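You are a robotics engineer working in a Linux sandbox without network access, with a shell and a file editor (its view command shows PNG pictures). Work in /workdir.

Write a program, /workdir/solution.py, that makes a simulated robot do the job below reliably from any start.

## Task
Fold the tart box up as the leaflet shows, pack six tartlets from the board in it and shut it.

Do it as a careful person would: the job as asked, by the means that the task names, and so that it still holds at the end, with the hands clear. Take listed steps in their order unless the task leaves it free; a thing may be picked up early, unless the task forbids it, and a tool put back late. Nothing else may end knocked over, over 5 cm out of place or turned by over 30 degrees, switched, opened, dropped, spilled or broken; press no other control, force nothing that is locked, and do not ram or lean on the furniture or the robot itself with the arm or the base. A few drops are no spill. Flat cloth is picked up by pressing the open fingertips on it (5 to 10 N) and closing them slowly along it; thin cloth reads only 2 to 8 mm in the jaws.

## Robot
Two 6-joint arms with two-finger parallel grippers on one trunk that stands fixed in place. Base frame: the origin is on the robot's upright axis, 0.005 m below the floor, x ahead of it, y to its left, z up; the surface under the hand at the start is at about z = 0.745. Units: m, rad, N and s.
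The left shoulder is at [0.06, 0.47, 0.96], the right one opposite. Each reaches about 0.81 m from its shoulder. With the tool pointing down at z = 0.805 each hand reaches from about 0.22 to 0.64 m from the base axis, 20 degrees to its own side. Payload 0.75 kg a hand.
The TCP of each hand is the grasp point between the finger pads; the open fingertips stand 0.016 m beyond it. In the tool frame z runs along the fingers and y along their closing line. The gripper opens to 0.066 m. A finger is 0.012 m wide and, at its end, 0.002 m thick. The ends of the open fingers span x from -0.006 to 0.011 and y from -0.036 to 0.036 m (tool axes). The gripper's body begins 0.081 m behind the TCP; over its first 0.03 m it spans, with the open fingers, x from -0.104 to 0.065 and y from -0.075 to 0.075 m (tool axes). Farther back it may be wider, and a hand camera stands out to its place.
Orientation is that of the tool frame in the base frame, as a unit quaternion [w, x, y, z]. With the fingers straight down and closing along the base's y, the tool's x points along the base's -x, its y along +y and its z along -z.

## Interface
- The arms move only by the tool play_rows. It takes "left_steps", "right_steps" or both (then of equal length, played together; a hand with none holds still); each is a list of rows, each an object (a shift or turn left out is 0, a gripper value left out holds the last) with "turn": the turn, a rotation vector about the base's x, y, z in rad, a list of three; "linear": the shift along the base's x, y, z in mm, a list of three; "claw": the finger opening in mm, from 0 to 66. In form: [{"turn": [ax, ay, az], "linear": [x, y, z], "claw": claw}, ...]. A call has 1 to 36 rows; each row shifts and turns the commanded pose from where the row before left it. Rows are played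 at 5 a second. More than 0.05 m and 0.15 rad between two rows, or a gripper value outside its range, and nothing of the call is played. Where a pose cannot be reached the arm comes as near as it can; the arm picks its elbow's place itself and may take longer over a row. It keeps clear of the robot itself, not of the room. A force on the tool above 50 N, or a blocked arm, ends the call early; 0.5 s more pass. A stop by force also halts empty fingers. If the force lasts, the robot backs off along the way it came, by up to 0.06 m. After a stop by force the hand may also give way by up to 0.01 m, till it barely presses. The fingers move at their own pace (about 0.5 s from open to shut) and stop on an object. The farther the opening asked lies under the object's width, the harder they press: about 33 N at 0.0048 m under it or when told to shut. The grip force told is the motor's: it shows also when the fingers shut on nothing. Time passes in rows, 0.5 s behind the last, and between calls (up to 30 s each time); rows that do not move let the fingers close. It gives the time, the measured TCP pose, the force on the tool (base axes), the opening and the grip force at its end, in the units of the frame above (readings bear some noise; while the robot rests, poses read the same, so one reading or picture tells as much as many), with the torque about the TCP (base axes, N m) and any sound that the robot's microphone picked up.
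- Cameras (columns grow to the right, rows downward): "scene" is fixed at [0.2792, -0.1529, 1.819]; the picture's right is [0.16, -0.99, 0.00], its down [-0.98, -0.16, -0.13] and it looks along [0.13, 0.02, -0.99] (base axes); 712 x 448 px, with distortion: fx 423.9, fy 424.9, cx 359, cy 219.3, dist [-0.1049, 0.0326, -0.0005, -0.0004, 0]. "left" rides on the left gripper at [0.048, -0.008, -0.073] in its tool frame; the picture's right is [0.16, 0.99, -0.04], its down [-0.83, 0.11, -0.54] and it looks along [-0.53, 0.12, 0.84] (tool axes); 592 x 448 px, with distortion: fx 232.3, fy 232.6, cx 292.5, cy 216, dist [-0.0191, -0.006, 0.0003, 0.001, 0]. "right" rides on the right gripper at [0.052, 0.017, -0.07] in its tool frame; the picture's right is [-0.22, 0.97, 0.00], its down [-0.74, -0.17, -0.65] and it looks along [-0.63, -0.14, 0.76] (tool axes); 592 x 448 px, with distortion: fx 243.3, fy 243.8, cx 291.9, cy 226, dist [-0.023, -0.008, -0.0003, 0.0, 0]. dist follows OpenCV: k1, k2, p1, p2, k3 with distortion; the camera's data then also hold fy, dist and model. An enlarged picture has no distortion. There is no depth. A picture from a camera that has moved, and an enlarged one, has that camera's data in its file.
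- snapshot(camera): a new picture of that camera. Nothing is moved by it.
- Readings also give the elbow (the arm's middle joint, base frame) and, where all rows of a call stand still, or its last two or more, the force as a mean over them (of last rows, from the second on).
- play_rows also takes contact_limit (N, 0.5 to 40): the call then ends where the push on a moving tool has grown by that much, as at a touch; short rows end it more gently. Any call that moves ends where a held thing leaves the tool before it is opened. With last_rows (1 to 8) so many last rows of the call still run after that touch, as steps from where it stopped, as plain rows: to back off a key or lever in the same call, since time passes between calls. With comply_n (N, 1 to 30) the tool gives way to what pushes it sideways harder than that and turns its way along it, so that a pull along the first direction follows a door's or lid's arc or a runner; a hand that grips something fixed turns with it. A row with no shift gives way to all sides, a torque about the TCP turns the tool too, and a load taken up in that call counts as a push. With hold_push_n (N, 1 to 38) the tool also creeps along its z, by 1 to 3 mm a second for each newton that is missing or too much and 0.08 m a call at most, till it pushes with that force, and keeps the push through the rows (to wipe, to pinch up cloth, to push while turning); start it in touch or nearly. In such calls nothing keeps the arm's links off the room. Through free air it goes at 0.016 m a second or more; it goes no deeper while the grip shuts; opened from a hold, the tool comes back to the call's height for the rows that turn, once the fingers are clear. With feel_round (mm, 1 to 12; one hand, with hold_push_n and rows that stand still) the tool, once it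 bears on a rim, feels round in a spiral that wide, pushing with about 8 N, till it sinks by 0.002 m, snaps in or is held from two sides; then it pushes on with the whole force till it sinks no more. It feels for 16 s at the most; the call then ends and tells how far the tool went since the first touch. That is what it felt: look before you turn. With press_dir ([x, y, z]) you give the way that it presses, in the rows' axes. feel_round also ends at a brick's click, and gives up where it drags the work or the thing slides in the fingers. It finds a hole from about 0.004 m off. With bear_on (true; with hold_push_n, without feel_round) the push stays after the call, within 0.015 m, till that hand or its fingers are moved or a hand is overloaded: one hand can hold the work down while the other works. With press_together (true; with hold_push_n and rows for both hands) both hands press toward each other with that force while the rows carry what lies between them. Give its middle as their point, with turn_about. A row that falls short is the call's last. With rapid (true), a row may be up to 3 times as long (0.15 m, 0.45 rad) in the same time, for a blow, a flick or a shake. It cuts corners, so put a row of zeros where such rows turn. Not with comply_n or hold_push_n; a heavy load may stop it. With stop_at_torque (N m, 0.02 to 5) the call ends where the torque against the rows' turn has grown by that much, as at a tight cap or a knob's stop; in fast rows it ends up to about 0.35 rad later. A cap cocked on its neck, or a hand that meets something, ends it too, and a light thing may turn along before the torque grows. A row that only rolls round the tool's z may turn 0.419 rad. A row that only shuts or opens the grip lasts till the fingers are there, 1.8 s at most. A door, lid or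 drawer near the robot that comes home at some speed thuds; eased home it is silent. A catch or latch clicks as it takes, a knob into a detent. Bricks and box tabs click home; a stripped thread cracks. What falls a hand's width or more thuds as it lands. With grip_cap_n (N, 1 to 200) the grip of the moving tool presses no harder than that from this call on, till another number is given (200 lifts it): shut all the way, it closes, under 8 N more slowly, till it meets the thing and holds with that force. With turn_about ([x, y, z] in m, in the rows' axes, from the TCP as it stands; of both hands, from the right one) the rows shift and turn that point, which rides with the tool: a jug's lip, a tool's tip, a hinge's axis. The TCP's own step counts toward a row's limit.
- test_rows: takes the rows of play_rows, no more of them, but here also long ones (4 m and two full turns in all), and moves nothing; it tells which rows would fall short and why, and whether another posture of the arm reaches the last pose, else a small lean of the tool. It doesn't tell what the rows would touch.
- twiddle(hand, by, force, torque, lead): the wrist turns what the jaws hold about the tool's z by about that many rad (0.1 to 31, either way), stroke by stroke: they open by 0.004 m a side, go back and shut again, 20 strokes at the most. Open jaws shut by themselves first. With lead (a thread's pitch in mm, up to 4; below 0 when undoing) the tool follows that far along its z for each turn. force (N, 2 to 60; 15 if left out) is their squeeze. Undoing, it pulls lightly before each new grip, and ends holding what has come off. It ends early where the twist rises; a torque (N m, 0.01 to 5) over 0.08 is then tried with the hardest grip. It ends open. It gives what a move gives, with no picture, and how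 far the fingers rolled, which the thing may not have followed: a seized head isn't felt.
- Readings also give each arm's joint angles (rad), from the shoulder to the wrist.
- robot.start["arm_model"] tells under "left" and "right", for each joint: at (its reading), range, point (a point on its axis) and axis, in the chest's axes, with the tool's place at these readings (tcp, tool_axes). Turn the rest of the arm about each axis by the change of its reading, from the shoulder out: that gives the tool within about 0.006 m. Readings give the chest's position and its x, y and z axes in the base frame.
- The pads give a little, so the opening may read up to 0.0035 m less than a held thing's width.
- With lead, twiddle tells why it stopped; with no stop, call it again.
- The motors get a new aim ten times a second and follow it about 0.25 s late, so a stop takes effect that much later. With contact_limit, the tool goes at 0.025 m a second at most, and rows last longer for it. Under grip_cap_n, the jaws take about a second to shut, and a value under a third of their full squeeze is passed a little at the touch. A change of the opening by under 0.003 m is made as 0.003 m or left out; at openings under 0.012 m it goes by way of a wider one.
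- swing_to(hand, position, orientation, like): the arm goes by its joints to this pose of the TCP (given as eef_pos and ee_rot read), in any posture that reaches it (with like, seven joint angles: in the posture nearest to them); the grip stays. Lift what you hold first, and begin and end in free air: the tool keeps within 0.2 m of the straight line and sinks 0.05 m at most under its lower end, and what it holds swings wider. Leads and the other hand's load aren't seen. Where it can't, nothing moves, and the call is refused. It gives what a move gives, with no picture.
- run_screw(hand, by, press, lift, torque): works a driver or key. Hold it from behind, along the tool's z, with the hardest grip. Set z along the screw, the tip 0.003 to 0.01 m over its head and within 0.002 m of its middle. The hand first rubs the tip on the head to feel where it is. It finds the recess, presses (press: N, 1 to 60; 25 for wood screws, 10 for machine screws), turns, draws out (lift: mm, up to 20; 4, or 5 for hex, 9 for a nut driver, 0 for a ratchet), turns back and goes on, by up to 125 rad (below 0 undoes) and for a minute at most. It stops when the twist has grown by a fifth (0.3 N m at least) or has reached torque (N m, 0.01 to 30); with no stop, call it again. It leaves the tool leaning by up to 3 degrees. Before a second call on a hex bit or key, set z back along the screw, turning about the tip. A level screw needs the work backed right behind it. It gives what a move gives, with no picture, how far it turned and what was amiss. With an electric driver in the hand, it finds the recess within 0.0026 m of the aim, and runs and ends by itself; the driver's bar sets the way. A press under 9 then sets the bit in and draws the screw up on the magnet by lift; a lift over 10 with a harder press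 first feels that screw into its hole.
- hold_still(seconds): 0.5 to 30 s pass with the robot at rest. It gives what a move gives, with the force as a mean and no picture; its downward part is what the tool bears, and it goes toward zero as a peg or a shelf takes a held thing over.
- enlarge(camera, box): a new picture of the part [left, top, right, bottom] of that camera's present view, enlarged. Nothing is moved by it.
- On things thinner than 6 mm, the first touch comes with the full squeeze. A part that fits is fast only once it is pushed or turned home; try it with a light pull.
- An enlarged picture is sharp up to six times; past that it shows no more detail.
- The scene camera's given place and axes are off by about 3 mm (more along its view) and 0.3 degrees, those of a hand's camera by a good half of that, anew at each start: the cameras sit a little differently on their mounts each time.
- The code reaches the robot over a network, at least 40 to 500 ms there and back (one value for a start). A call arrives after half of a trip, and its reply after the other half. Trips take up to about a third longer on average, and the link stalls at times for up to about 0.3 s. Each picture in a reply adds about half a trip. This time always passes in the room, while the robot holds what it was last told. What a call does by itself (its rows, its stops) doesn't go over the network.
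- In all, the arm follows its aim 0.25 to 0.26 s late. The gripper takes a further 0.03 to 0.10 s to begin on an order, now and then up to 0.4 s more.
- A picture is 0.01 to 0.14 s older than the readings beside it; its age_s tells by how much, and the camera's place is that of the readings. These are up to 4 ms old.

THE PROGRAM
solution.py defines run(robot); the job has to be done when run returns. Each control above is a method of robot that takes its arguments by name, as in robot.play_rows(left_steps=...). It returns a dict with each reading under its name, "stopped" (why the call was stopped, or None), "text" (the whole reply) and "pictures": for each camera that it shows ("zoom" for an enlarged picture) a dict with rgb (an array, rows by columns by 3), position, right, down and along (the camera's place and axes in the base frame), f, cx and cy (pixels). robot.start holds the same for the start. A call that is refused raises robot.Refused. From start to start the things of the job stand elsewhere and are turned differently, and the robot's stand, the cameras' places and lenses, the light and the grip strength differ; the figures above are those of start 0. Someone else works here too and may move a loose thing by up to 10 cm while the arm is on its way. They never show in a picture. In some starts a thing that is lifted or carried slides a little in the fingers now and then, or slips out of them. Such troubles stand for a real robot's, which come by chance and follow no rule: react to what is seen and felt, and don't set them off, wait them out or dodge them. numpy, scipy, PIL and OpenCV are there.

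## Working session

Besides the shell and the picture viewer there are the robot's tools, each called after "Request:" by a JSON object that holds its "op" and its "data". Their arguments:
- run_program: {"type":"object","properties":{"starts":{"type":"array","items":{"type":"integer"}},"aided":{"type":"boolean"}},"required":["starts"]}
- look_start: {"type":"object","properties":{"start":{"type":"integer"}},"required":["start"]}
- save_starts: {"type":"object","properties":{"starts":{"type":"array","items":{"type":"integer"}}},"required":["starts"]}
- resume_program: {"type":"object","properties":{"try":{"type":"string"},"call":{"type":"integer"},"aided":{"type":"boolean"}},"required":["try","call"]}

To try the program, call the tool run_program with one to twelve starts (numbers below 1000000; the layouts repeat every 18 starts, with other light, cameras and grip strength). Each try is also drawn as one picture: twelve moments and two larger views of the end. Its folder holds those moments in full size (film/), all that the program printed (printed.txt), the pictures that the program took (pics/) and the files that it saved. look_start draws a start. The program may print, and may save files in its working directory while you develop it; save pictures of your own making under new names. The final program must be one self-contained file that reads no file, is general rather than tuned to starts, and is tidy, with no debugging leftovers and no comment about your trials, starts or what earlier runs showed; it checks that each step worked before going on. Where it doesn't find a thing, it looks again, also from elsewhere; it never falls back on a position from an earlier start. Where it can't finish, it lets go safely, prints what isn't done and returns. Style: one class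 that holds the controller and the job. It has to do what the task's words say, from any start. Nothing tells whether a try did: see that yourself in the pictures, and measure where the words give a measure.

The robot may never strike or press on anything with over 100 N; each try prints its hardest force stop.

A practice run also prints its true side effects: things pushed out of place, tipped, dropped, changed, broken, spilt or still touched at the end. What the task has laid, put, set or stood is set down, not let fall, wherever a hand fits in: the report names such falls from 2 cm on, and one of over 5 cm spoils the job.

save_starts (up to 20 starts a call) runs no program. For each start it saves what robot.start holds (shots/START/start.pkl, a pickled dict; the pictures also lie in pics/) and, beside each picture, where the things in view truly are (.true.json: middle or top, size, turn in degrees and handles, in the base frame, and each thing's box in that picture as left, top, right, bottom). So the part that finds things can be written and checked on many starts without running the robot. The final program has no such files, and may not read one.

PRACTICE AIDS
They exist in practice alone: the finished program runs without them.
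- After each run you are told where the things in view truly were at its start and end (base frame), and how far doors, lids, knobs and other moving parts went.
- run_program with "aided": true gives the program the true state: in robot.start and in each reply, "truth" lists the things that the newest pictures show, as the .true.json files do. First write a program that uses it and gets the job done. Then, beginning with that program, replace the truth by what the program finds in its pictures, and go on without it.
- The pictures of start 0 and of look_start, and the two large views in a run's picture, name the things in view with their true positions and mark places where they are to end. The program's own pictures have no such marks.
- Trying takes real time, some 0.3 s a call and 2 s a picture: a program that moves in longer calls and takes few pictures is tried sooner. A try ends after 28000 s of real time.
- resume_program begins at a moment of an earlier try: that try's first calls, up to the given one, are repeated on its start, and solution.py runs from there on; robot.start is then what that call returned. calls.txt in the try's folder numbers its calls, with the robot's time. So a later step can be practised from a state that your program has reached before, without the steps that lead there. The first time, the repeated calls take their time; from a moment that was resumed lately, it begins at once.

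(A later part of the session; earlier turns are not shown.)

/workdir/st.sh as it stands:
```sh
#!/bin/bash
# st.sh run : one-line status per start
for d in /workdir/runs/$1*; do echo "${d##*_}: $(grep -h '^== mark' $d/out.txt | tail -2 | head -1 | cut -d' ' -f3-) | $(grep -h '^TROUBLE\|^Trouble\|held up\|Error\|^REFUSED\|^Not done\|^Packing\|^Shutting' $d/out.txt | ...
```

Request:
{"op": "run_program", "data": {"starts": [200,201,202,203,204,205,206,207,208,209,210,211], "aided": true}}

```text
start 200: the program ran to its end; ended at 1208 s after 428 calls; force stops 0; side effects: none; picture: runs/122_start200/film.png
truly, at the start (base frame, m): tart box middle [0.428, 0.078, 0.745], turned -5.0 degrees; tartlet middle [0.351, -0.295, 0.766], turned 111.0 degrees; tart box inside top [0.428, 0.08, 0.747], turned -5.0 degrees; tartlet middle [0.441, -0.307, 0.766], turned 89.0 degrees; tartlet middle [0.535, -0.261, 0.766], turned 10.0 degrees; tartlet middle [0.457, -0.24, 0.766], turned 149.0 degrees; tartlet middle [0.39, -0.235, 0.766], turned -42.0 degrees; tartlet middle [0.519, -0.362, 0.766], turned 107.0 degrees; tart box left front ear middle [0.298, -0.022, 0.745], turned to -0.0 degrees (shut 90.0, open 0.0); tart box left side middle [0.308, 0.09, 0.745], turned to 0.0 degrees (shut 90.0, open 0.0); tart box front wall middle [0.417, -0.031, 0.745], turned to -0.0 degrees (shut 90.0, open 0.0); tart box wall top middle [0.415, -0.058, 0.745], turned to -0.0 degrees (shut 90.0, open 0.0); tart box inner wall middle [0.412, -0.084, 0.745], turned to 0.0 degrees (shut 90.0, open 0.0); tart box left back ear middle [0.318, 0.199, 0.745], turned to 0.0 degrees (shut 90.0, open 0.0); board middle [0.453, -0.285, 0.75], turned -110.0 degrees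; tart box back wall middle [0.438, 0.188, 0.745], turned to -0.0 degrees (shut 90.0, open 0.0)
truly, at the end (base frame, m): tart box middle [0.377, -0.059, 0.745], turned -1.0 degrees; tart box inside top [0.377, -0.058, 0.747], turned -1.0 degrees; board middle [0.453, -0.285, 0.75], turned -110.0 degrees
truly, parts that move: tart box left front ear turns from 90 (shut) to 0 (open) degrees: -0 at the start, -1 to 152.8 on the way, 89.6 at the end; tart box left side turns from 90 (shut) to 0 (open) degrees: 0 at the start, 0 to 112.7 on the way, 89.7 at the end; tart box front wall turns from 90 (shut) to 0 (open) degrees: -0 at the start, -4.1 to 90.4 on the way, 89.4 at the end; tart box wall top turns from 90 (shut) to 0 (open) degrees: -0 at the start, -0.5 to 97.6 on the way, 94.7 at the end; tart box inner wall turns from 90 (shut) to 0 (open) degrees: 0 at the start, -0.1 to 110.2 on the way, 84.4 at the end; tart box left back ear turns from 90 (shut) to 0 (open) degrees: 0 at the start, -1.1 to 90 on the way, 90 at the end; tart box back wall turns from 90 (shut) to 0 (open) degrees: -0 at the start, -1.8 to 90.5 on the way, 90.5 at the end; tart box lid flap turns from 90 (shut) to 0 (open) degrees: 0 at the start, 0 to 120.2 on the way, 86.4 at the end

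start 201: the program ran to its end; ended at 1203 s after 447 calls; force stops 0; side effects: none; picture: runs/122_start201/film.png
truly, at the start (base frame, m): tart box middle [0.477, 0.078, 0.749], turned -29.0 degrees; tartlet middle [0.32, -0.295, 0.77], turned -119.0 degrees; tart box inside top [0.477, 0.08, 0.751], turned -29.0 degrees; tartlet middle [0.516, -0.2, 0.77], turned 80.0 degrees; tartlet middle [0.324, -0.182, 0.77], turned -155.0 degrees; tartlet middle [0.397, -0.282, 0.77], turned 29.0 degrees; tartlet middle [0.413, -0.222, 0.77], turned -170.0 degrees; tartlet middle [0.501, -0.28, 0.77], turned 15.0 degrees; tart box left front ear middle [0.317, 0.04, 0.749], turned to -0.0 degrees (shut 90.0, open 0.0); tart box front wall middle [0.422, -0.018, 0.749], turned to -0.0 degrees (shut 90.0, open 0.0); tart box wall top middle [0.409, -0.041, 0.749], turned to -0.0 degrees (shut 90.0, open 0.0); tart box inner wall middle [0.396, -0.064, 0.749], turned to 0.0 degrees (shut 90.0, open 0.0); tart box left side middle [0.372, 0.138, 0.749], turned to 0.0 degrees (shut 90.0, open 0.0); board middle [0.411, -0.25, 0.754], turned 87.0 degrees; tart box right front ear middle [0.526, -0.078, 0.749], turned to -0.0 degrees (shut 90.0, open 0.0); tart box left back ear middle [0.426, 0.233, 0.749], turned to 0.0 degrees (shut 90.0, open 0.0)
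truly, at the end (base frame, m): tart box middle [0.384, -0.052, 0.749], turned 0.0 degrees; tart box inside top [0.384, -0.05, 0.751], turned 0.0 degrees; board middle [0.411, -0.25, 0.754], turned 87.0 degrees
truly, parts that move: tart box left front ear turns from 90 (shut) to 0 (open) degrees: -0 at the start, -1.1 to 129.3 on the way, 89.6 at the end; tart box front wall turns from 90 (shut) to 0 (open) degrees: -0 at the start, -0.9 to 90.1 on the way, 89.4 at the end; tart box wall top turns from 90 (shut) to 0 (open) degrees: -0 at the start, -0.1 to 97.4 on the way, 91.7 at the end; tart box inner wall turns from 90 (shut) to 0 (open) degrees: 0 at the start, 0 to 108.3 on the way, 87.4 at the end; tart box left side turns from 90 (shut) to 0 (open) degrees: 0 at the start, 0 to 113.9 on the way, 89.3 at the end; tart box right front ear turns from 90 (shut) to 0 (open) degrees: -0 at the start, -1.1 to 151 on the way, 89.6 at the end; tart box left back ear turns from 90 (shut) to 0 (open) degrees: 0 at the start, -1.1 to 90.6 on the way, 90.4 at the end; tart box left lid wing turns from 90 (shut) to 0 (open) degrees: 0 at the start, 0 to 171.9 on the way, 93 at the end

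start 202: the program ran to its end; ended at 1563 s after 640 calls; force stops 1, the hardest at 50 N; side effects: none; picture: runs/122_start202/film.png
truly, at the start (base frame, m): tart box middle [0.302, 0.248, 0.744], turned 10.0 degrees; tartlet middle [0.395, -0.201, 0.765], turned 38.0 degrees; tart box inside top [0.302, 0.25, 0.745], turned 10.0 degrees; tartlet middle [0.413, -0.115, 0.765], turned 165.0 degrees; tartlet middle [0.329, -0.15, 0.765], turned 87.0 degrees; tartlet middle [0.358, 0.02, 0.765], turned -49.0 degrees; tartlet middle [0.442, -0.004, 0.765], turned 171.0 degrees; tartlet middle [0.354, -0.091, 0.765], turned 77.0 degrees; board middle [0.384, -0.094, 0.748], turned -12.0 degrees; tart box front wall middle [0.322, 0.14, 0.744], turned to -0.0 degrees (shut 90.0, open 0.0); tart box wall top middle [0.327, 0.113, 0.744], turned to -0.0 degrees (shut 90.0, open 0.0); tart box inner wall middle [0.331, 0.087, 0.744], turned to 0.0 degrees (shut 90.0, open 0.0); tart box left front ear middle [0.204, 0.116, 0.744], turned to -0.0 degrees (shut 90.0, open 0.0); tart box right front ear middle [0.44, 0.159, 0.744], turned to -0.0 degrees (shut 90.0, open 0.0); tart box left side middle [0.184, 0.226, 0.744], turned to 0.0 degrees (shut 90.0, open 0.0); tart box right side middle [0.42, 0.27, 0.744], turned to 0.0 degrees (shut 90.0, open 0.0)
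truly, at the end (base frame, m): tart box middle [0.401, 0.194, 0.744], turned -2.0 degrees; tartlet middle [0.401, 0.231, 0.756], turned -52.0 degrees; tart box inside top [0.401, 0.195, 0.745], turned -2.0 degrees; tartlet middle [0.4, 0.167, 0.755], turned -171.0 degrees; tartlet middle [0.455, 0.226, 0.756], turned 141.0 degrees; tartlet middle [0.454, 0.162, 0.756], turned -12.0 degrees; tartlet middle [0.346, 0.23, 0.756], turned 58.0 degrees; tartlet middle [0.343, 0.165, 0.756], turned 31.0 degrees; board middle [0.384, -0.094, 0.748], turned -12.0 degrees; tart box left back ear middle [0.333, 0.279, 0.768], turned to 90.0 degrees (shut 90.0, open 0.0)
truly, parts that move: tart box front wall turns from 90 (shut) to 0 (open) degrees: -0 at the start, -0.4 to 90.8 on the way, 89.4 at the end; tart box wall top turns from 90 (shut) to 0 (open) degrees: -0 at the start, -0.1 to 97.5 on the way, 81.3 at the end; tart box inner wall turns from 90 (shut) to 0 (open) degrees: 0 at the start, 0 to 108.9 on the way, 97.7 at the end; tart box left front ear turns from 90 (shut) to 0 (open) degrees: -0 at the start, -1 to 148.7 on the way, 89.6 at the end; tart box right front ear turns from 90 (shut) to 0 (open) degrees: -0 at the start, -1.1 to 152.4 on the way, 89.6 at the end; tart box left side turns from 90 (shut) to 0 (open) degrees: 0 at the start, 0 to 116.6 on the way, 88.8 at the end; tart box right side turns from 90 (shut) to 0 (open) degrees: 0 at the start, 0 to 116.7 on the way, 89.2 at the end; tart box lid flap turns from 90 (shut) to 0 (open) degrees: 0 at the start, 0 to 118.1 on the way, 87.4 at the end

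start 203: the program ran to its end; ended at 1208 s after 513 calls; force stops 0; side effects: none; picture: runs/122_start203/film.png
truly, at the start (base frame, m): tart box middle [0.286, 0.109, 0.734], turned -36.0 degrees; tartlet middle [0.385, -0.242, 0.755], turned 152.0 degrees; tart box inside top [0.287, 0.111, 0.736], turned -36.0 degrees; tartlet middle [0.428, -0.147, 0.755], turned -44.0 degrees; tartlet middle [0.32, -0.139, 0.755], turned -173.0 degrees; tartlet middle [0.399, -0.319, 0.755], turned 9.0 degrees; tartlet middle [0.307, -0.242, 0.755], turned 176.0 degrees; tartlet middle [0.319, -0.306, 0.755], turned 71.0 degrees; tart box right side middle [0.383, 0.039, 0.734], turned to 0.0 degrees (shut 90.0, open 0.0); tart box right front ear middle [0.316, -0.052, 0.734], turned to -0.0 degrees (shut 90.0, open 0.0); tart box front wall middle [0.221, 0.02, 0.734], turned to -0.0 degrees (shut 90.0, open 0.0); tart box wall top middle [0.205, -0.001, 0.734], turned to -0.0 degrees (shut 90.0, open 0.0); tart box right back ear middle [0.447, 0.127, 0.734], turned to 0.0 degrees (shut 90.0, open 0.0); tart box inner wall middle [0.189, -0.023, 0.734], turned to 0.0 degrees (shut 90.0, open 0.0); tart box back wall middle [0.351, 0.198, 0.734], turned to -0.0 degrees (shut 90.0, open 0.0); box leaflet middle [0.616, -0.035, 0.865], turned -93.0 degrees
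truly, at the end (base frame, m): tart box middle [0.369, -0.006, 0.734], turned -1.0 degrees; tart box inside top [0.369, -0.004, 0.736], turned -1.0 degrees; board middle [0.358, -0.232, 0.739], turned -8.0 degrees
truly, parts that move: tart box right side turns from 90 (shut) to 0 (open) degrees: 0 at the start, 0 to 110.9 on the way, 89.3 at the end; tart box right front ear turns from 90 (shut) to 0 (open) degrees: -0 at the start, -1.1 to 152.7 on the way, 89.6 at the end; tart box front wall turns from 90 (shut) to 0 (open) degrees: -0 at the start, -1.4 to 90.7 on the way, 89.4 at the end; tart box wall top turns from 90 (shut) to 0 (open) degrees: -0 at the start, -0.1 to 97.4 on the way, 84.3 at the end; tart box right back ear turns from 90 (shut) to 0 (open) degrees: 0 at the start, -1.1 to 90.1 on the way, 90.1 at the end; tart box inner wall turns from 90 (shut) to 0 (open) degrees: 0 at the start, 0 to 110.7 on the way, 94.8 at the end; tart box back wall turns from 90 (shut) to 0 (open) degrees: -0 at the start, -1.6 to 90.5 on the way, 90.5 at the end; tart box left lid wing turns from 90 (shut) to 0 (open) degrees: 0 at the start, 0 to 171.7 on the way, 92.2 at the end

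start 204: the program ran to its end; ended at 1321 s after 533 calls; force stops 0; side effects: tart board was pushed out of place; picture: runs/122_start204/film.png
truly, at the start (base frame, m): tart box middle [0.462, 0.301, 0.735], turned -6.0 degrees; tartlet middle [0.402, -0.023, 0.757], turned 88.0 degrees; tart box inside top [0.462, 0.302, 0.737], turned -6.0 degrees; tartlet middle [0.363, -0.078, 0.757], turned 148.0 degrees; tartlet middle [0.385, -0.172, 0.757], turned -105.0 degrees; tartlet middle [0.499, -0.056, 0.757], turned 116.0 degrees; tartlet middle [0.438, -0.12, 0.757], turned 15.0 degrees; tartlet middle [0.33, -0.142, 0.757], turned 54.0 degrees; board middle [0.396, -0.104, 0.74], turned 142.0 degrees; tart box left front ear middle [0.332, 0.201, 0.735], turned to -0.0 degrees (shut 90.0, open 0.0); tart box left side middle [0.342, 0.312, 0.735], turned to 0.0 degrees (shut 90.0, open 0.0); tart box front wall middle [0.451, 0.191, 0.735], turned to -0.0 degrees (shut 90.0, open 0.0); tart box wall top middle [0.449, 0.164, 0.735], turned to -0.0 degrees (shut 90.0, open 0.0); tart box inner wall middle [0.446, 0.138, 0.735], turned to 0.0 degrees (shut 90.0, open 0.0); tart box left back ear middle [0.353, 0.422, 0.735], turned to 0.0 degrees (shut 90.0, open 0.0); tart box right front ear middle [0.57, 0.177, 0.735], turned to -0.0 degrees (shut 90.0, open 0.0)
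truly, at the end (base frame, m): tart box middle [0.404, 0.003, 0.735], turned 11.0 degrees; tartlet middle [0.397, 0.043, 0.748], turned 179.0 degrees; tart box inside top [0.404, 0.005, 0.737], turned 11.0 degrees; tartlet middle [0.414, -0.022, 0.748], turned -134.0 degrees; tartlet middle [0.454, 0.052, 0.748], turned 116.0 degrees; tartlet middle [0.47, -0.013, 0.748], turned 165.0 degrees; tartlet middle [0.344, 0.027, 0.748], turned -88.0 degrees; tartlet middle [0.36, -0.034, 0.748], turned -103.0 degrees; tart box left lid wing middle [0.296, 0.082, 0.856], turned to 93.4 degrees (shut 90.0, open 0.0); tart box lid flap middle [0.385, 0.099, 0.939], turned to 75.4 degrees (shut 90.0, open 0.0); tart box lid middle [0.382, 0.118, 0.853], turned to 40.0 degrees (shut 90.0, open 0.0); tart box left back ear middle [0.319, 0.072, 0.759], turned to 89.4 degrees (shut 90.0, open 0.0); tart box left side middle [0.309, -0.015, 0.759], turned to 88.9 degrees (shut 90.0, open 0.0); tart box back wall middle [0.384, 0.103, 0.753], turned to 50.1 degrees (shut 90.0, open 0.0); tart box right lid wing middle [0.474, 0.117, 0.856], turned to 92.9 degrees (shut 90.0, open 0.0)
truly, parts that move: tart box left front ear turns from 90 (shut) to 0 (open) degrees: -0 at the start, -1.1 to 128.7 on the way, 89.6 at the end; tart box left side turns from 90 (shut) to 0 (open) degrees: 0 at the start, 0 to 112.2 on the way, 88.9 at the end; tart box front wall turns from 90 (shut) to 0 (open) degrees: -0 at the start, -1.4 to 90.5 on the way, 89.4 at the end; tart box wall top turns from 90 (shut) to 0 (open) degrees: -0 at the start, -0 to 96 on the way, 85.1 at the end; tart box inner wall turns from 90 (shut) to 0 (open) degrees: 0 at the start, 0 to 109.1 on the way, 94 at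 the end; tart box left back ear turns from 90 (shut) to 0 (open) degrees: 0 at the start, -1.1 to 90.3 on the way, 89.4 at the end; tart box right front ear turns from 90 (shut) to 0 (open) degrees: -0 at the start, -1.1 to 152.3 on the way, 89.6 at the end; tart box right side turns from 90 (shut) to 0 (open) degrees: 0 at the start, 0 to 112.3 on the way, 88.9 at the end

start 205: the program ran to its end; ended at 1244 s after 474 calls; force stops 0; side effects: none; picture: runs/122_start205/film.png
truly, at the start (base frame, m): tart box middle [0.356, 0.135, 0.743], turned 5.0 degrees; tartlet middle [0.381, -0.291, 0.764], turned -103.0 degrees; tart box inside top [0.356, 0.137, 0.744], turned 5.0 degrees; tartlet middle [0.534, -0.231, 0.764], turned -83.0 degrees; tartlet middle [0.431, -0.163, 0.764], turned -135.0 degrees; tartlet middle [0.375, -0.195, 0.764], turned -61.0 degrees; tartlet middle [0.47, -0.267, 0.764], turned 67.0 degrees; tartlet middle [0.526, -0.128, 0.764], turned 96.0 degrees; tart box front wall middle [0.365, 0.025, 0.743], turned to -0.0 degrees (shut 90.0, open 0.0); tart box wall top middle [0.367, -0.001, 0.743], turned to -0.0 degrees (shut 90.0, open 0.0); tart box inner wall middle [0.369, -0.028, 0.743], turned to 0.0 degrees (shut 90.0, open 0.0); tart box left front ear middle [0.246, 0.014, 0.743], turned to -0.0 degrees (shut 90.0, open 0.0); tart box left side middle [0.236, 0.126, 0.743], turned to 0.0 degrees (shut 90.0, open 0.0); tart box right front ear middle [0.485, 0.033, 0.743], turned to -0.0 degrees (shut 90.0, open 0.0); tart box right side middle [0.476, 0.145, 0.743], turned to 0.0 degrees (shut 90.0, open 0.0); tart box back wall middle [0.347, 0.245, 0.743], turned to -0.0 degrees (shut 90.0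, open 0.0)
truly, at the end (base frame, m): tart box middle [0.365, -0.026, 0.743], turned 1.0 degrees
truly, parts that move: tart box front wall turns from 90 (shut) to 0 (open) degrees: -0 at the start, -0.7 to 90.4 on the way, 89.4 at the end; tart box wall top turns from 90 (shut) to 0 (open) degrees: -0 at the start, -0.1 to 97.5 on the way, 84.6 at the end; tart box inner wall turns from 90 (shut) to 0 (open) degrees: 0 at the start, 0 to 108.8 on the way, 94.5 at the end; tart box left front ear turns from 90 (shut) to 0 (open) degrees: -0 at the start, -1.1 to 151.2 on the way, 89.6 at the end; tart box left side turns from 90 (shut) to 0 (open) degrees: 0 at the start, 0 to 115.9 on the way, 89.5 at the end; tart box right front ear turns from 90 (shut) to 0 (open) degrees: -0 at the start, -1.1 to 140.7 on the way, 89.6 at the end; tart box right side turns from 90 (shut) to 0 (open) degrees: 0 at the start, 0 to 113.8 on the way, 89 at the end; tart box back wall turns from 90 (shut) to 0 (open) degrees: -0 at the start, -1.8 to 90.5 on the way, 90.5 at the end

start 206: the program ran to its end; ended at 1202 s after 436 calls; force stops 0; side effects: none; picture: runs/122_start206/film.png
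truly, at the start (base frame, m): tart box middle [0.432, 0.131, 0.743], turned -31.0 degrees; tartlet middle [0.398, -0.192, 0.764], turned -142.0 degrees; tart box inside top [0.433, 0.133, 0.745], turned -31.0 degrees; tartlet middle [0.302, -0.162, 0.764], turned -137.0 degrees; tartlet middle [0.36, -0.121, 0.764], turned 39.0 degrees; tartlet middle [0.413, -0.267, 0.764], turned 39.0 degrees; tartlet middle [0.333, -0.33, 0.764], turned -170.0 degrees; tartlet middle [0.29, -0.223, 0.764], turned -8.0 degrees; board middle [0.354, -0.221, 0.748], turned -161.0 degrees; tart box left front ear middle [0.271, 0.096, 0.743], turned to -0.0 degrees (shut 90.0, open 0.0); tart box wall top middle [0.362, 0.014, 0.743], turned to -0.0 degrees (shut 90.0, open 0.0); tart box front wall middle [0.376, 0.037, 0.743], turned to -0.0 degrees (shut 90.0, open 0.0); tart box inner wall middle [0.348, -0.009, 0.743], turned to 0.0 degrees (shut 90.0, open 0.0); tart box left side middle [0.329, 0.193, 0.743], turned to 0.0 degrees (shut 90.0, open 0.0); tart box right front ear middle [0.478, -0.027, 0.743], turned to -0.0 degrees (shut 90.0, open 0.0); tart box left back ear middle [0.385, 0.287, 0.743], turned to 0.0 degrees (shut 90.0, open 0.0)
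truly, at the end (base frame, m): tart box middle [0.384, 0.007, 0.743], turned 0.0 degrees; tart box left lid wing middle [0.294, 0.011, 0.776], turned to 95.6 degrees (shut 90.0, open 0.0); tart box left side middle [0.287, 0.008, 0.767], turned to 89.1 degrees (shut 90.0, open 0.0); tart box back wall middle [0.384, 0.095, 0.767], turned to 87.1 degrees (shut 90.0, open 0.0); tart box lid middle [0.384, 0.015, 0.794], turned to 90.4 degrees (shut 90.0, open 0.0); board middle [0.354, -0.227, 0.748], turned -161.0 degrees; tart box left front ear middle [0.316, -0.076, 0.767], turned to 89.6 degrees (shut 90.0, open 0.0)
truly, parts that move: tart box left front ear turns from 90 (shut) to 0 (open) degrees: -0 at the start, -1.1 to 150.1 on the way, 89.6 at the end; tart box wall top turns from 90 (shut) to 0 (open) degrees: -0 at the start, -0.1 to 97.2 on the way, 81.5 at the end; tart box front wall turns from 90 (shut) to 0 (open) degrees: -0 at the start, -1.4 to 90.4 on the way, 89.4 at the end; tart box inner wall turns from 90 (shut) to 0 (open) degrees: 0 at the start, 0 to 108.6 on the way, 97.5 at the end; tart box left side turns from 90 (shut) to 0 (open) degrees: 0 at the start, 0 to 113 on the way, 89.1 at the end; tart box right front ear turns from 90 (shut) to 0 (open) degrees: -0 at the start, -1.1 to 152.3 on the way, 89.6 at the end; tart box left back ear turns from 90 (shut) to 0 (open) degrees: 0 at the start, -1.1 to 90.6 on the way, 89.3 at the end; tart box back wall turns from 90 (shut) to 0 (open) degrees: -0 at the start, -1.7 to 90.5 on the way, 87.1 at the end

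start 207: the program ran to its end; ended at 3124 s after 1352 calls; force stops 1, the hardest at 50 N; side effects: none; picture: runs/122_start207/film.png
truly, at the start (base frame, m): tart box middle [0.326, 0.29, 0.748], turned 47.0 degrees; tartlet middle [0.468, -0.172, 0.77], turned -65.0 degrees; tart box inside top [0.325, 0.291, 0.75], turned 47.0 degrees; tartlet middle [0.392, -0.136, 0.77], turned -102.0 degrees; tartlet middle [0.35, 0.015, 0.77], turned 51.0 degrees; tartlet middle [0.444, 0.023, 0.77], turned 145.0 degrees; tartlet middle [0.36, -0.053, 0.77], turned -118.0 degrees; tartlet middle [0.455, -0.051, 0.77], turned -67.0 degrees; board middle [0.42, -0.068, 0.753], turned -177.0 degrees; tart box front wall middle [0.407, 0.214, 0.748], turned to -0.0 degrees (shut 90.0, open 0.0); tart box wall top middle [0.427, 0.196, 0.748], turned to -0.0 degrees (shut 90.0, open 0.0); tart box right front ear middle [0.49, 0.301, 0.748], turned to -0.0 degrees (shut 90.0, open 0.0); tart box right side middle [0.408, 0.378, 0.748], turned to 0.0 degrees (shut 90.0, open 0.0); tart box inner wall middle [0.446, 0.178, 0.748], turned to 0.0 degrees (shut 90.0, open 0.0); box leaflet middle [0.65, 0.335, 0.88], turned -64.0 degrees; tart box left front ear middle [0.327, 0.125, 0.748], turned to -0.0 degrees (shut 90.0, open 0.0)
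truly, at the end (base frame, m): tart box middle [0.424, 0.182, 0.748], turned 9.0 degrees; tartlet middle [0.468, -0.172, 0.77], turned -65.0 degrees; tart box inside top [0.423, 0.184, 0.75], turned 9.0 degrees; tartlet middle [0.392, -0.136, 0.77], turned -102.0 degrees; tartlet middle [0.35, 0.015, 0.77], turned 51.0 degrees; tartlet middle [0.444, 0.023, 0.77], turned 145.0 degrees; tartlet middle [0.36, -0.053, 0.77], turned -118.0 degrees; tartlet middle [0.455, -0.051, 0.77], turned -67.0 degrees; tart box lid flap middle [0.372, 0.494, 0.748], turned to 0.1 degrees (shut 90.0, open 0.0); tart box left lid wing middle [0.279, 0.38, 0.748], turned to 0.1 degrees (shut 90.0, open 0.0); tart box lid middle [0.388, 0.395, 0.748], turned to 0.0 degrees (shut 90.0, open 0.0); tart box right lid wing middle [0.478, 0.413, 0.767], turned to 92.9 degrees (shut 90.0, open 0.0)
truly, parts that move: tart box front wall turns from 90 (shut) to 0 (open) degrees: -0 at the start, -0.7 to 90.9 on the way, 89.4 at the end; tart box wall top turns from 90 (shut) to 0 (open) degrees: -0 at the start, -0 to 97.6 on the way, 94 at the end; tart box right front ear turns from 90 (shut) to 0 (open) degrees: -0 at the start, -1.1 to 154.2 on the way, 89.6 at the end; tart box right side turns from 90 (shut) to 0 (open) degrees: 0 at the start, 0 to 134.1 on the way, 89.8 at the end; tart box inner wall turns from 90 (shut) to 0 (open) degrees: 0 at the start, 0 to 110.2 on the way, 85.2 at the end; tart box left front ear turns from 90 (shut) to 0 (open) degrees: -0 at the start, -6.5 to 153.6 on the way, 89.6 at the end; tart box right lid wing turns from 90 (shut) to 0 (open) degrees: 0 at the start, 0 to 171.6 on the way, 92.9 at the end; tart box right back ear turns from 90 (shut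) to 0 (open) degrees: 0 at the start, -1.5 to 89.1 on the way, 88.8 at the end

start 208: the program ran to its end; ended at 598 s after 214 calls; force stops 0; side effects: none; picture: runs/122_start208/film.png
truly, at the start (base frame, m): tart box middle [0.417, 0.221, 0.74], turned 24.0 degrees; tartlet middle [0.42, -0.108, 0.761], turned -101.0 degrees; tart box inside top [0.416, 0.222, 0.741], turned 24.0 degrees; tartlet middle [0.366, -0.199, 0.761], turned 80.0 degrees; tartlet middle [0.468, -0.272, 0.761], turned 156.0 degrees; tartlet middle [0.458, -0.169, 0.761], turned -38.0 degrees; tartlet middle [0.405, -0.282, 0.761], turned 84.0 degrees; tartlet middle [0.331, -0.119, 0.761], turned 34.0 degrees; board middle [0.409, -0.19, 0.744], turned -155.0 degrees; tart box left front ear middle [0.353, 0.069, 0.74], turned to -0.0 degrees (shut 90.0, open 0.0); tart box left side middle [0.307, 0.172, 0.74], turned to 0.0 degrees (shut 90.0, open 0.0); tart box front wall middle [0.462, 0.12, 0.74], turned to -0.0 degrees (shut 90.0, open 0.0); tart box wall top middle [0.473, 0.095, 0.74], turned to -0.0 degrees (shut 90.0, open 0.0); tart box inner wall middle [0.483, 0.071, 0.74], turned to 0.0 degrees (shut 90.0, open 0.0); tart box left back ear middle [0.263, 0.273, 0.74], turned to 0.0 degrees (shut 90.0, open 0.0); tart box back wall middle [0.372, 0.322, 0.74], turned to -0.0 degrees (shut 90.0, open 0.0)
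truly, at the end (base frame, m): tart box middle [0.404, 0.277, 0.74], turned -6.0 degrees; tartlet middle [0.42, -0.108, 0.761], turned -101.0 degrees; tart box inside top [0.404, 0.279, 0.741], turned -6.0 degrees; tartlet middle [0.366, -0.199, 0.761], turned 80.0 degrees; tartlet middle [0.468, -0.272, 0.761], turned 156.0 degrees; tartlet middle [0.458, -0.169, 0.761], turned -38.0 degrees; tartlet middle [0.405, -0.282, 0.761], turned 84.0 degrees; tartlet middle [0.331, -0.119, 0.761], turned 34.0 degrees; tart box left lid wing middle [0.318, 0.506, 0.74], turned to 0.3 degrees (shut 90.0, open 0.0); tart box lid flap middle [0.439, 0.591, 0.74], turned to 0.1 degrees (shut 90.0, open 0.0); tart box left back ear middle [0.308, 0.398, 0.76], turned to -1.1 degrees (shut 90.0, open 0.0); tart box lid middle [0.428, 0.491, 0.74], turned to -0.1 degrees (shut 90.0, open 0.0); tart box back wall middle [0.416, 0.387, 0.74], turned to 0.0 degrees (shut 90.0, open 0.0); tart box right lid wing middle [0.537, 0.482, 0.74], turned to 1.3 degrees (shut 90.0, open 0.0); tart box left side middle [0.296, 0.289, 0.761], turned to 60.6 degrees (shut 90.0, open 0.0)
truly, parts that move: tart box left front ear turns from 90 (shut) to 0 (open) degrees: -0 at the start, -1.1 to 151 on the way, 66 at the end; tart box left side turns from 90 (shut) to 0 (open) degrees: 0 at the start, 0 to 112.9 on the way, 60.6 at the end; tart box front wall turns from 90 (shut) to 0 (open) degrees: -0 at the start, -1.3 to 89.8 on the way, 45.2 at the end; tart box wall top turns from 90 (shut) to 0 (open) degrees: -0 at the start, -0.1 to 97.3 on the way, 27.3 at the end; tart box inner wall turns from 90 (shut) to 0 (open) degrees: 0 at the start, -5 to 30.4 on the way, 3.5 at the end;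 tart box left back ear turns from 90 (shut) to 0 (open) degrees: 0 at the start, -1.1 to 0.2 on the way, -1.1 at the end; tart box back wall turns from 90 (shut) to 0 (open) degrees: -0 at the start, -0.4 to 0.4 on the way, 0 at the end; tart box lid flap turns from 90 (shut) to 0 (open) degrees: 0 at the start, 0 to 0.1 on the way, 0.1 at the end

start 209: the program ran to its end; ended at 1374 s after 595 calls; force stops 0; side effects: none; picture: runs/122_start209/film.png
truly, at the start (base frame, m): tart box middle [0.281, 0.369, 0.748], turned 6.0 degrees; tartlet middle [0.422, 0.06, 0.77], turned 175.0 degrees; tart box inside top [0.281, 0.371, 0.75], turned 6.0 degrees; tartlet middle [0.357, 0.06, 0.77], turned -124.0 degrees; tartlet middle [0.434, -0.024, 0.77], turned -164.0 degrees; tartlet middle [0.526, -0.032, 0.77], turned 154.0 degrees; tartlet middle [0.492, 0.055, 0.77], turned -32.0 degrees; tartlet middle [0.365, -0.023, 0.77], turned -73.0 degrees; tart box front wall middle [0.292, 0.26, 0.748], turned to -0.0 degrees (shut 90.0, open 0.0); tart box wall top middle [0.295, 0.233, 0.748], turned to -0.0 degrees (shut 90.0, open 0.0); tart box inner wall middle [0.297, 0.207, 0.748], turned to 0.0 degrees (shut 90.0, open 0.0); tart box right front ear middle [0.411, 0.27, 0.748], turned to -0.0 degrees (shut 90.0, open 0.0); board middle [0.432, 0.008, 0.753], turned -88.0 degrees; tart box right side middle [0.4, 0.381, 0.748], turned to 0.0 degrees (shut 90.0, open 0.0); tart box left front ear middle [0.173, 0.246, 0.748], turned to -0.0 degrees (shut 90.0, open 0.0); tart box left side middle [0.161, 0.357, 0.748], turned to 0.0 degrees (shut 90.0, open 0.0)
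truly, at the end (base frame, m): tart box middle [0.384, 0.186, 0.748], turned 2.0 degrees; tartlet middle [0.382, 0.22, 0.761], turned -72.0 degrees; tartlet middle [0.44, 0.222, 0.761], turned -141.0 degrees; tartlet middle [0.443, 0.157, 0.761], turned -48.0 degrees; tartlet middle [0.325, 0.218, 0.761], turned 93.0 degrees; tartlet middle [0.332, 0.154, 0.761], turned -170.0 degrees; tart box left lid wing middle [0.293, 0.187, 0.777], turned to 93.8 degrees (shut 90.0, open 0.0); tart box left side middle [0.287, 0.182, 0.772], turned to 89.2 degrees (shut 90.0, open 0.0); tart box left back ear middle [0.31, 0.267, 0.772], turned to 89.5 degrees (shut 90.0, open 0.0); tart box left front ear middle [0.319, 0.1, 0.772], turned to 89.6 degrees (shut 90.0, open 0.0); tart box lid middle [0.383, 0.193, 0.795], turned to 93.0 degrees (shut 90.0, open 0.0); tart box back wall middle [0.38, 0.274, 0.772], turned to 87.3 degrees (shut 90.0, open 0.0); tart box wall top middle [0.387, 0.103, 0.796], turned to 80.3 degrees (shut 90.0, open 0.0); tart box lid flap middle [0.386, 0.111, 0.775], turned to 86.7 degrees (shut 90.0, open 0.0); tart box inner wall middle [0.387, 0.106, 0.773], turned to 98.7 degrees (shut 90.0, open 0.0); tart box front wall middle [0.387, 0.099, 0.772], turned to 89.5 degrees (shut 90.0, open 0.0)
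truly, parts that move: tart box front wall turns from 90 (shut) to 0 (open) degrees: -0 at the start, -1 to 90.7 on the way, 89.5 at the end; tart box wall top turns from 90 (shut) to 0 (open) degrees: -0 at the start, -0.1 to 97.7 on the way, 80.3 at the end; tart box inner wall turns from 90 (shut) to 0 (open) degrees: 0 at the start, 0 to 108.8 on the way, 98.7 at the end; tart box right front ear turns from 90 (shut) to 0 (open) degrees: -0 at the start, -1 to 142.6 on the way, 89.6 at the end; tart box right side turns from 90 (shut) to 0 (open) degrees: 0 at the start, 0 to 116.4 on the way, 89.3 at the end; tart box left front ear turns from 90 (shut) to 0 (open) degrees: -0 at the start, -1.1 to 152.1 on the way, 89.6 at the end; tart box left side turns from 90 (shut) to 0 (open) degrees: 0 at the start, 0 to 117.5 on the way, 89.2 at the end; tart box left back ear turns from 90 (shut) to 0 (open) degrees: 0 at the start, -1.1 to 90.1 on the way, 89.5 at the end

start 210: the program ran to its end; ended at 1247 s after 479 calls; force stops 0; side effects: none; picture: runs/122_start210/film.png
truly, at the start (base frame, m): tart box middle [0.401, 0.203, 0.748], turned 17.0 degrees; tartlet middle [0.444, -0.282, 0.769], turned -179.0 degrees; tart box inside top [0.4, 0.205, 0.75], turned 17.0 degrees; tartlet middle [0.501, -0.198, 0.769], turned -59.0 degrees; tartlet middle [0.411, -0.204, 0.769], turned -67.0 degrees; tartlet middle [0.58, -0.148, 0.769], turned 57.0 degrees; tartlet middle [0.498, -0.091, 0.769], turned -15.0 degrees; tartlet middle [0.424, -0.143, 0.769], turned 8.0 degrees; board middle [0.479, -0.18, 0.753], turned -45.0 degrees; tart box left front ear middle [0.319, 0.06, 0.748], turned to -0.0 degrees (shut 90.0, open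 0.0); tart box left side middle [0.286, 0.168, 0.748], turned to 0.0 degrees (shut 90.0, open 0.0); tart box front wall middle [0.433, 0.098, 0.748], turned to -0.0 degrees (shut 90.0, open 0.0); tart box wall top middle [0.441, 0.072, 0.748], turned to -0.0 degrees (shut 90.0, open 0.0); tart box inner wall middle [0.449, 0.047, 0.748], turned to 0.0 degrees (shut 90.0, open 0.0); tart box left back ear middle [0.254, 0.272, 0.748], turned to 0.0 degrees (shut 90.0, open 0.0); tart box back wall middle [0.368, 0.308, 0.748], turned to -0.0 degrees (shut 90.0, open 0.0)
truly, at the end (base frame, m): tart box middle [0.371, 0.003, 0.748], turned 9.0 degrees
truly, parts that move: tart box left front ear turns from 90 (shut) to 0 (open) degrees: -0 at the start, -1 to 151.8 on the way, 89.6 at the end; tart box left side turns from 90 (shut) to 0 (open) degrees: 0 at the start, 0 to 110.7 on the way, 89.6 at the end; tart box front wall turns from 90 (shut) to 0 (open) degrees: -0 at the start, -1.5 to 90.5 on the way, 89.4 at the end; tart box wall top turns from 90 (shut) to 0 (open) degrees: -0 at the start, -0.2 to 97.2 on the way, 93.8 at the end; tart box inner wall turns from 90 (shut) to 0 (open) degrees: 0 at the start, 0 to 108.7 on the way, 85.3 at the end; tart box left back ear turns from 90 (shut) to 0 (open) degrees: 0 at the start, -1.1 to 90 on the way, 90 at the end; tart box back wall turns from 90 (shut) to 0 (open) degrees: -0 at the start, -1.8 to 90.5 on the way, 90.5 at the end; tart box lid flap turns from 90 (shut) to 0 (open) degrees: 0 at the start, 0 to 127 on the way, 89.5 at the end

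start 211: the program ran to its end; ended at 1355 s after 548 calls; force stops 0; side effects: none; picture: runs/122_start211/film.png
truly, at the start (base frame, m): tart box middle [0.41, 0.185, 0.734], turned 2.0 degrees; tartlet middle [0.46, -0.077, 0.755], turned -155.0 degrees; tart box inside top [0.41, 0.186, 0.736], turned 2.0 degrees; tartlet middle [0.536, -0.173, 0.755], turned 121.0 degrees; tartlet middle [0.547, -0.06, 0.755], turned 45.0 degrees; tartlet middle [0.446, -0.147, 0.755], turned -62.0 degrees; tartlet middle [0.377, -0.162, 0.755], turned -76.0 degrees; tartlet middle [0.396, -0.04, 0.755], turned -115.0 degrees; tart box left side middle [0.29, 0.18, 0.734], turned to 0.0 degrees (shut 90.0, open 0.0); tart box back wall middle [0.406, 0.295, 0.734], turned to -0.0 degrees (shut 90.0, open 0.0); tart box left back ear middle [0.286, 0.29, 0.734], turned to 0.0 degrees (shut 90.0, open 0.0); tart box front wall middle [0.414, 0.075, 0.734], turned to -0.0 degrees (shut 90.0, open 0.0); tart box left front ear middle [0.294, 0.068, 0.734], turned to -0.0 degrees (shut 90.0, open 0.0); tart box wall top middle [0.415, 0.048, 0.734], turned to -0.0 degrees (shut 90.0, open 0.0); tart box right side middle [0.53, 0.189, 0.734], turned to 0.0 degrees (shut 90.0, open 0.0); tart box inner wall middle [0.416, 0.021, 0.734], turned to 0.0 degrees (shut 90.0, open 0.0)
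truly, at the end (base frame, m): tart box middle [0.377, 0.026, 0.734], turned -1.0 degrees; tartlet middle [0.38, 0.064, 0.746], turned -43.0 degrees; tart box inside top [0.377, 0.028, 0.736], turned -1.0 degrees; tartlet middle [0.373, 0.003, 0.746], turned -112.0 degrees; tartlet middle [0.445, 0.034, 0.746], turned -39.0 degrees; tartlet middle [0.428, -0.012, 0.746], turned 10.0 degrees; tartlet middle [0.309, 0.037, 0.746], turned 56.0 degrees; tartlet middle [0.321, -0.011, 0.746], turned 50.0 degrees
truly, parts that move: tart box left side turns from 90 (shut) to 0 (open) degrees: 0 at the start, 0 to 107 on the way, 89.6 at the end; tart box back wall turns from 90 (shut) to 0 (open) degrees: -0 at the start, -2 to 24.5 on the way, 17.3 at the end; tart box left back ear turns from 90 (shut) to 0 (open) degrees: 0 at the start, -1.1 to 169.3 on the way, 169.3 at the end; tart box front wall turns from 90 (shut) to 0 (open) degrees: -0 at the start, -5.7 to 91.5 on the way, 89.4 at the end; tart box left front ear turns from 90 (shut) to 0 (open) degrees: -0 at the start, -1.1 to 152.9 on the way, 89.6 at the end; tart box wall top turns from 90 (shut) to 0 (open) degrees: -0 at the start, -1 to 98 on the way, 94 at the end; tart box right side turns from 90 (shut) to 0 (open) degrees: 0 at the start, 0 to 114.5 on the way, 89.6 at the end; tart box inner wall turns from 90 (shut) to 0 (open) degrees: 0 at the start, -0.4 to 109.7 on the way, 85.1 at the end
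```

```bash
cd /workdir && ./st.sh 122
```

```text
start200: shut 428 t=1207 | 
start201: shut 447 t=1202 | 
start202: shut 640 t=1562 |  1 Trouble folding the left side: stopped in row 11 (left hand): the force on the tool passed its limit at 50 N;
start203: shut 513 t=1208 |  1 Trouble folding the front wall: the front wall's tabs won't click home;
start204: packed 436 t=1086 |  3 Trouble shutting the lid: the finger has lost the lid's flap; 1 Not done shut;
start205: shut 474 t=1244 | 
start206: shut 436 t=1201 | 
start207: be 1220 t=2796 |  2 Trouble folding the right side: the right side won't come up; 3 Trouble folding the left side: the left side won't come up; 1 Trouble folding the sides: the left side won't stay folded; 3 Trouble folding the left side: the left side won't come up; 1 Trouble folding the sides: the left side won't stay folded; 3 Trouble folding the left lid wing: the left lid wing won't come up; 1 Trouble folding the back and the lid's flaps: the left lid wing won't stay folded; 3 Trouble folding the left lid wing: the left lid wing won't come up; 1 Trouble folding the back and the lid's flaps: the left lid wing won't stay folded; 1 Trouble folding the left lid wing: stopped in row 5 (left hand): the force on the tool passed its limit at 50 N; 2 Trouble folding the left lid wing: the left lid wing won't come up; 1 Trouble folding the back and the lid's flaps: the left lid wing won't stay folded; 1 Not done back;
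start208: ears 112 t=374 |  1 Trouble folding the front wall: the front wall's tabs won't click home; 2 Trouble folding the front wall: the box is not to be seen; 1 Not done front;
start209: shut 595 t=1374 | 
start210: shut 479 t=1247 | 
start211: packed 455 t=1127 |  3 Trouble shutting the lid: the finger has lost the lid's flap; 1 Not done shut;
```

```bash
cd /workdir
c(){ sed -E 's/\)\([-0-9. ]+\)/)/' | cut -c1-170; }; sed -n '/mark packed/,/Trouble/p' runs/122_start204/out.txt | c; echo; sed -n '/mark flat/,/Trouble/p' runs/122_start211/out.txt | grep -v "^holds\|^offset" | c
```

```text
== mark packed 436 t=1086
437 look (-0 -0 0) bw~28 l~-3 lf~55 354/50 
441 look (-1 -0 -0)  322/38 ls=89
447 look (0 0 0) bw~92 l~60 lf~63 244/15 bw=90 l=61 lf=62
451 look (1 -1 0) bw~95 l~57 lf~69 379/114 
456 tucked: L(-0.5 91.6 27.8) F(-3 7 0) g0.0/16 R(-1.7 -63.7 92.1) F(-6 -8 2) g34.2/0 box=(1 -2 1) l=60 rbe=90 lf=110
457 tucked: L(-0.5 91.5 27.8) F(-2 7 -0) g0.0/16 R(-1.7 -63.7 92.1) F(-5 -8 1) g34.2/0 
tuck 6 [ 1.3 -7.4 -2.3]
458 tucked: R(-0.5 -73.0 64.1) F(-1 -8 10) g44.1/21 box=(2 -2 1) bw=89 l=70 lf=97
460 tucked: L(-1.8 84.8 29.5) F(-1 1 1) g0.0/15 R(-1.1 -61.2 96.3) F(-5 -7 6) g37.6/13 box=(2 -16 1) lbe=89 bw=82 l=63 rbe=89 lf=114
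461 tucked: L(-1.8 84.8 29.5) F(1 2 -1) g0.0/15 R(-1.1 -61.1 96.3) F(-5 -7 6) g37.6/14 
tuck 6 [ -0.6 -17.8  -9.1]
Trouble shutting the lid: the finger has lost the lid's flap

== mark flat 264 t=754
267 look (-2 -0 -0)  260/90 
277 look (4 -2 -0) bw~15 207/166 lf=54 l=20
== mark back 277 t=797
goal packing [388.  100.    2.5] [16.8]
281 look (-3 3 -1)  233/156 
282 look (0 -0 -0) bw~14 224/164 
transfer left 27 [399. -36.  12.] 1 -75 -9
302 look (0 -0 0) bw~14 219/173 
transfer left 104 [463. -74.  12.] 1 -45 -36
325 look (-1 -5 2) bw~16 213/175 box=(2 -0 -0) l=21
transfer left 94 [ 380. -158.   12.] 183 -60 36
352 look (-3 0 -0) bw~17 236/150 box=0 l=22
transfer right 8 [ 448. -143.   12.] 0 0 0
370 look (-0 0 -0) bw~17 224/166 
transfer left 44 [380. -40.  12.] 3 -75 -9
393 look (-0 -0 -0) bw~17 224/162 
transfer right 8 [ 539. -169.   12.] 0 0 0
411 look (0 0 0) bw~17 217/171 
transfer left 43 [382. -40.  12.] 3 75 9
433 look (-0 -0 -0) bw~17 217/169 
transfer right 78 [550. -57.  12.] 3 0 -18
453 look (-0 -0 0) bw~17 218/165 
tarts [[-60, 33], [-58, -28], [2, 35], [-5, -28], [53, -30], [57, 32]] 6
== mark packed 455 t=1127
456 look (1 -1 -0) bw~-5 l~25 lf~55 345/64 
459 look (-1 -0 -0)  293/64 
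465 look (2 -4 -2) bw~88 l~65 lf~79 184/135 box=(2 0 0) bw=33 llw=105 l=119 rlw=103
468 look (-0 -0 0) bw~80 l~74 lf~68 281/179 bw=32 llw=104
475 tucked: L(3.3 87.9 29.3) F(1 3 2) g0.0/17 R(-7.9 -58.7 92.9) F(-5 -6 2) g34.0/0 box=(-3 -39 -2) bw=13 lbe=144 llw=102 l=106 rlw=102 rbe=145
476 tucked: L(3.3 87.5 29.3) F(1 3 1) g0.0/17 R(-7.9 -58.7 92.9) F(-4 -6 2) g34.0/0 
tuck 6 [ 11.2 -16.1  -1.5]
Trouble shutting the lid: the finger has lost the lid's flap
```

```bash
cd /workdir && c(){ sed -E 's/\)\([-0-9. ]+\)/)/' | cut -c1-150; }; sed -n '/mark ears/,/Not done/p' runs/122_start208/out.txt | grep -v "press_tabs" | c | head -40; echo; sed -n '/mark ears/,/mark front/p' runs/122_start203/out.txt | c | awk '!/press_tabs/ || /=/' | head -40
```

```text
== mark ears 112 t=374
113 look (-0 0 0)  290/63 
plan 61 -3
123 look (1 1 1)  186/25 lfe=90 ls=89 fw=88 wt=87 iw=11 rfe=113
plan 60 9
134 take_over_front_wall: L(53.8 -50.2 42.1) F(-0 -2 12) g54.2/0 box=(-3 -1 -0) lfe=89 ls=90 fw=86 wt=94 iw=15 rs=90 rfe=89
135 take_over_front_wall: R(-71.6 -89.0 58.4) F(12 25 -16) g40.0/0 box=(-17 -22 9)tilt5 iw=16
136 look (-15 -7 9)  143/73 box=(-3 -14 1)tilt5
137 tuck_inner_wall: L(65.7 -70.7 47.3) F(-8 8 36) g41.4/22 box=(3 -22 -1)tilt9 wt=95 iw=14
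138 tuck_inner_wall: L(62.4 -67.9 47.1) F(3 -6 21) g41.4/22 box=(0 -20 -0)tilt10 lfe=90 fw=87 wt=97 iw=10 rfe=90
139 tuck_inner_wall: L(56.5 -46.0 10.5) F(-0 -0 1) g50.5/0 box=(-1 -9 1) lfe=89 ls=89 wt=91 iw=30 rs=89 rfe=89
140 tuck_inner_wall: L(61.7 -67.0 12.5) F(-4 5 6) g5.5/22 box=(7 16 -0) lfe=87 ls=73 fw=83 wt=19 iw=4 rs=68 rfe=86
search 135 224
search 135 224
search 135 224
184 look (5 16 -11) fw~74 135/224 box=(16 22 0) fw=45 wt=27 rlw=1 rs=60 rfe=76
Trouble folding the front wall: the front wall's tabs won't click home
search 75 245
search 75 245
search 75 245
Trouble folding the front wall: the box is not to be seen
search 80 239
search 80 239
search 80 239
Trouble folding the front wall: the box is not to be seen
Not done front

== mark ears 114 t=322
115 look (-0 -0 0)  282/56 
plan 63 -6
126 look (0 -0 0)  232/11 rfe=112 fw=87 wt=82 iw=12 ls=88 lfe=89
plan 64 -1
132 take_over_front_wall: L(54.6 -50.4 48.6) F(-4 2 19) g54.0/1 rs=89 rfe=89 fw=86 wt=92 iw=7 ls=90 lfe=93
133 take_over_front_wall: L(56.3 -50.5 107.3) F(0 -0 -3) g53.7/0 wt=93 iw=6
plan 64 -1
143 take_over_front_wall: L(55.4 -50.3 41.0) F(-0 -1 10) g54.0/0 rs=90 iw=20 lfe=90
144 take_over_front_wall: R(-70.6 -82.3 86.9) F(4 9 -5) g39.7/0 iw=22 lfe=89
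145 look (-1 0 -0)  180/39 
  !! ['stopped in row 9 (left hand): the held thing left the tool; the commanded pose is now the measured one']
149 tuck_inner_wall: L(58.7 -67.3 16.5) F(-4 2 13) g23.0/2 box=(1 -2 -1) rfe=90 fw=89 wt=97 iw=61 lfe=90
150 tuck_inner_wall: L(58.0 -68.9 18.3) F(-0 0 -1) g19.7/29 box=0tilt1 rs=89 wt=90 iw=72 ls=89
151 tuck_inner_wall: L(58.5 -64.4 8.3) F(-6 6 5) g28.9/1 box=(1 -2 -1) wt=92 iw=68
152 tuck_inner_wall: L(56.9 -73.6 8.3) F(-1 -0 2) g16.2/33 box=(-0 -2 -1) rs=88 wt=75 iw=94 ls=88
153 tuck_inner_wall: L(55.6 -79.3 8.5) F(-4 3 3) g8.1/33 box=0 fw=90 wt=70 iw=110
155 press_tabs_home: R(-70.5 -72.2 62.9) F(-1 -9 3) g39.7/0 box=(-2 1 -1)
159 press_tabs_home: R(-68.8 -70.9 52.6) F(-3 -10 12) g39.4/0 wt=69 iw=111
161 press_tabs_home: R(-68.6 -70.8 52.3) F(-1 -7 26) g38.6/0 wt=70 lbe=-5
  !! ["right hand out of reach, approached as far as the arm can: row 2 (row 2: the arm would meet the robot's body; short by 0.007 m and 0.017 rad)"]
164 press_tabs_home: R(-68.5 -70.4 52.8) F(0 4 -1) g39.7/0 iw=110
165 press_tabs_home: L(55.8 -64.7 15.3) F(-2 3 -0) g36.2/0 box=(-2 -2 -1) fw=89 wt=71 iw=104
166 press_tabs_home: R(-70.8 -74.4 58.0) F(1 11 -6) g39.7/0 iw=103
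167 press_tabs_home: L(57.7 -81.1 14.7) F(4 -3 24) g8.1/33 box=(-2 -3 -1) fw=90 wt=70 iw=110
174 press_tabs_home: R(-67.3 -72.1 51.2) F(-3 -5 24) g38.9/0 wt=71 iw=109
  !! ["right hand out of reach, approached as far as the arm can: row 2 (row 2: the arm would meet the robot's body; short by 0.008 m and 0.017 rad)"]
177 press_tabs_home: R(-67.6 -72.0 51.2) F(-1 -5 1) g39.7/0 wt=73 iw=107
178 press_tabs_home: L(53.7 -64.2 13.2) F(-1 0 -0) g35.9/0 box=(-4 -1 -1) wt=74 iw=105
180 press_tabs_home: L(55.3 -78.5 11.8) F(-2 3 20) g8.1/33 box=(-4 0 -1) wt=75 iw=106
182 press_tabs_home: R(-66.6 -73.5 63.4) F(-2 -7 1) g39.7/0 rs=89 ls=89
183 press_tabs_home: R(-66.9 -72.3 51.8) F(-3 -6 12) g39.4/0 iw=105
  !! ["right hand out of reach, approached as far as the arm can: row 2 (row 2: the arm would meet the robot's body; short by 0.012 m and 0.017 rad)"]
188 press_tabs_home: R(-66.6 -71.7 51.8) F(-1 1 1) g39.7/0 wt=76
189 press_tabs_home: L(55.6 -64.6 15.1) F(-4 4 1) g36.2/0 rs=88 wt=75 iw=103 ls=88
190 press_tabs_home: R(-68.9 -74.5 59.0) F(3 11 -5) g39.7/0 box=(-5 -1 -1) wt=76
194 look (-6 -1 -1) fw~90 311/61 box=0
Trouble folding the front wall: the front wall's tabs won't click home
199 look (-0 -0 0)  315/56 
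plan 63 -9
```

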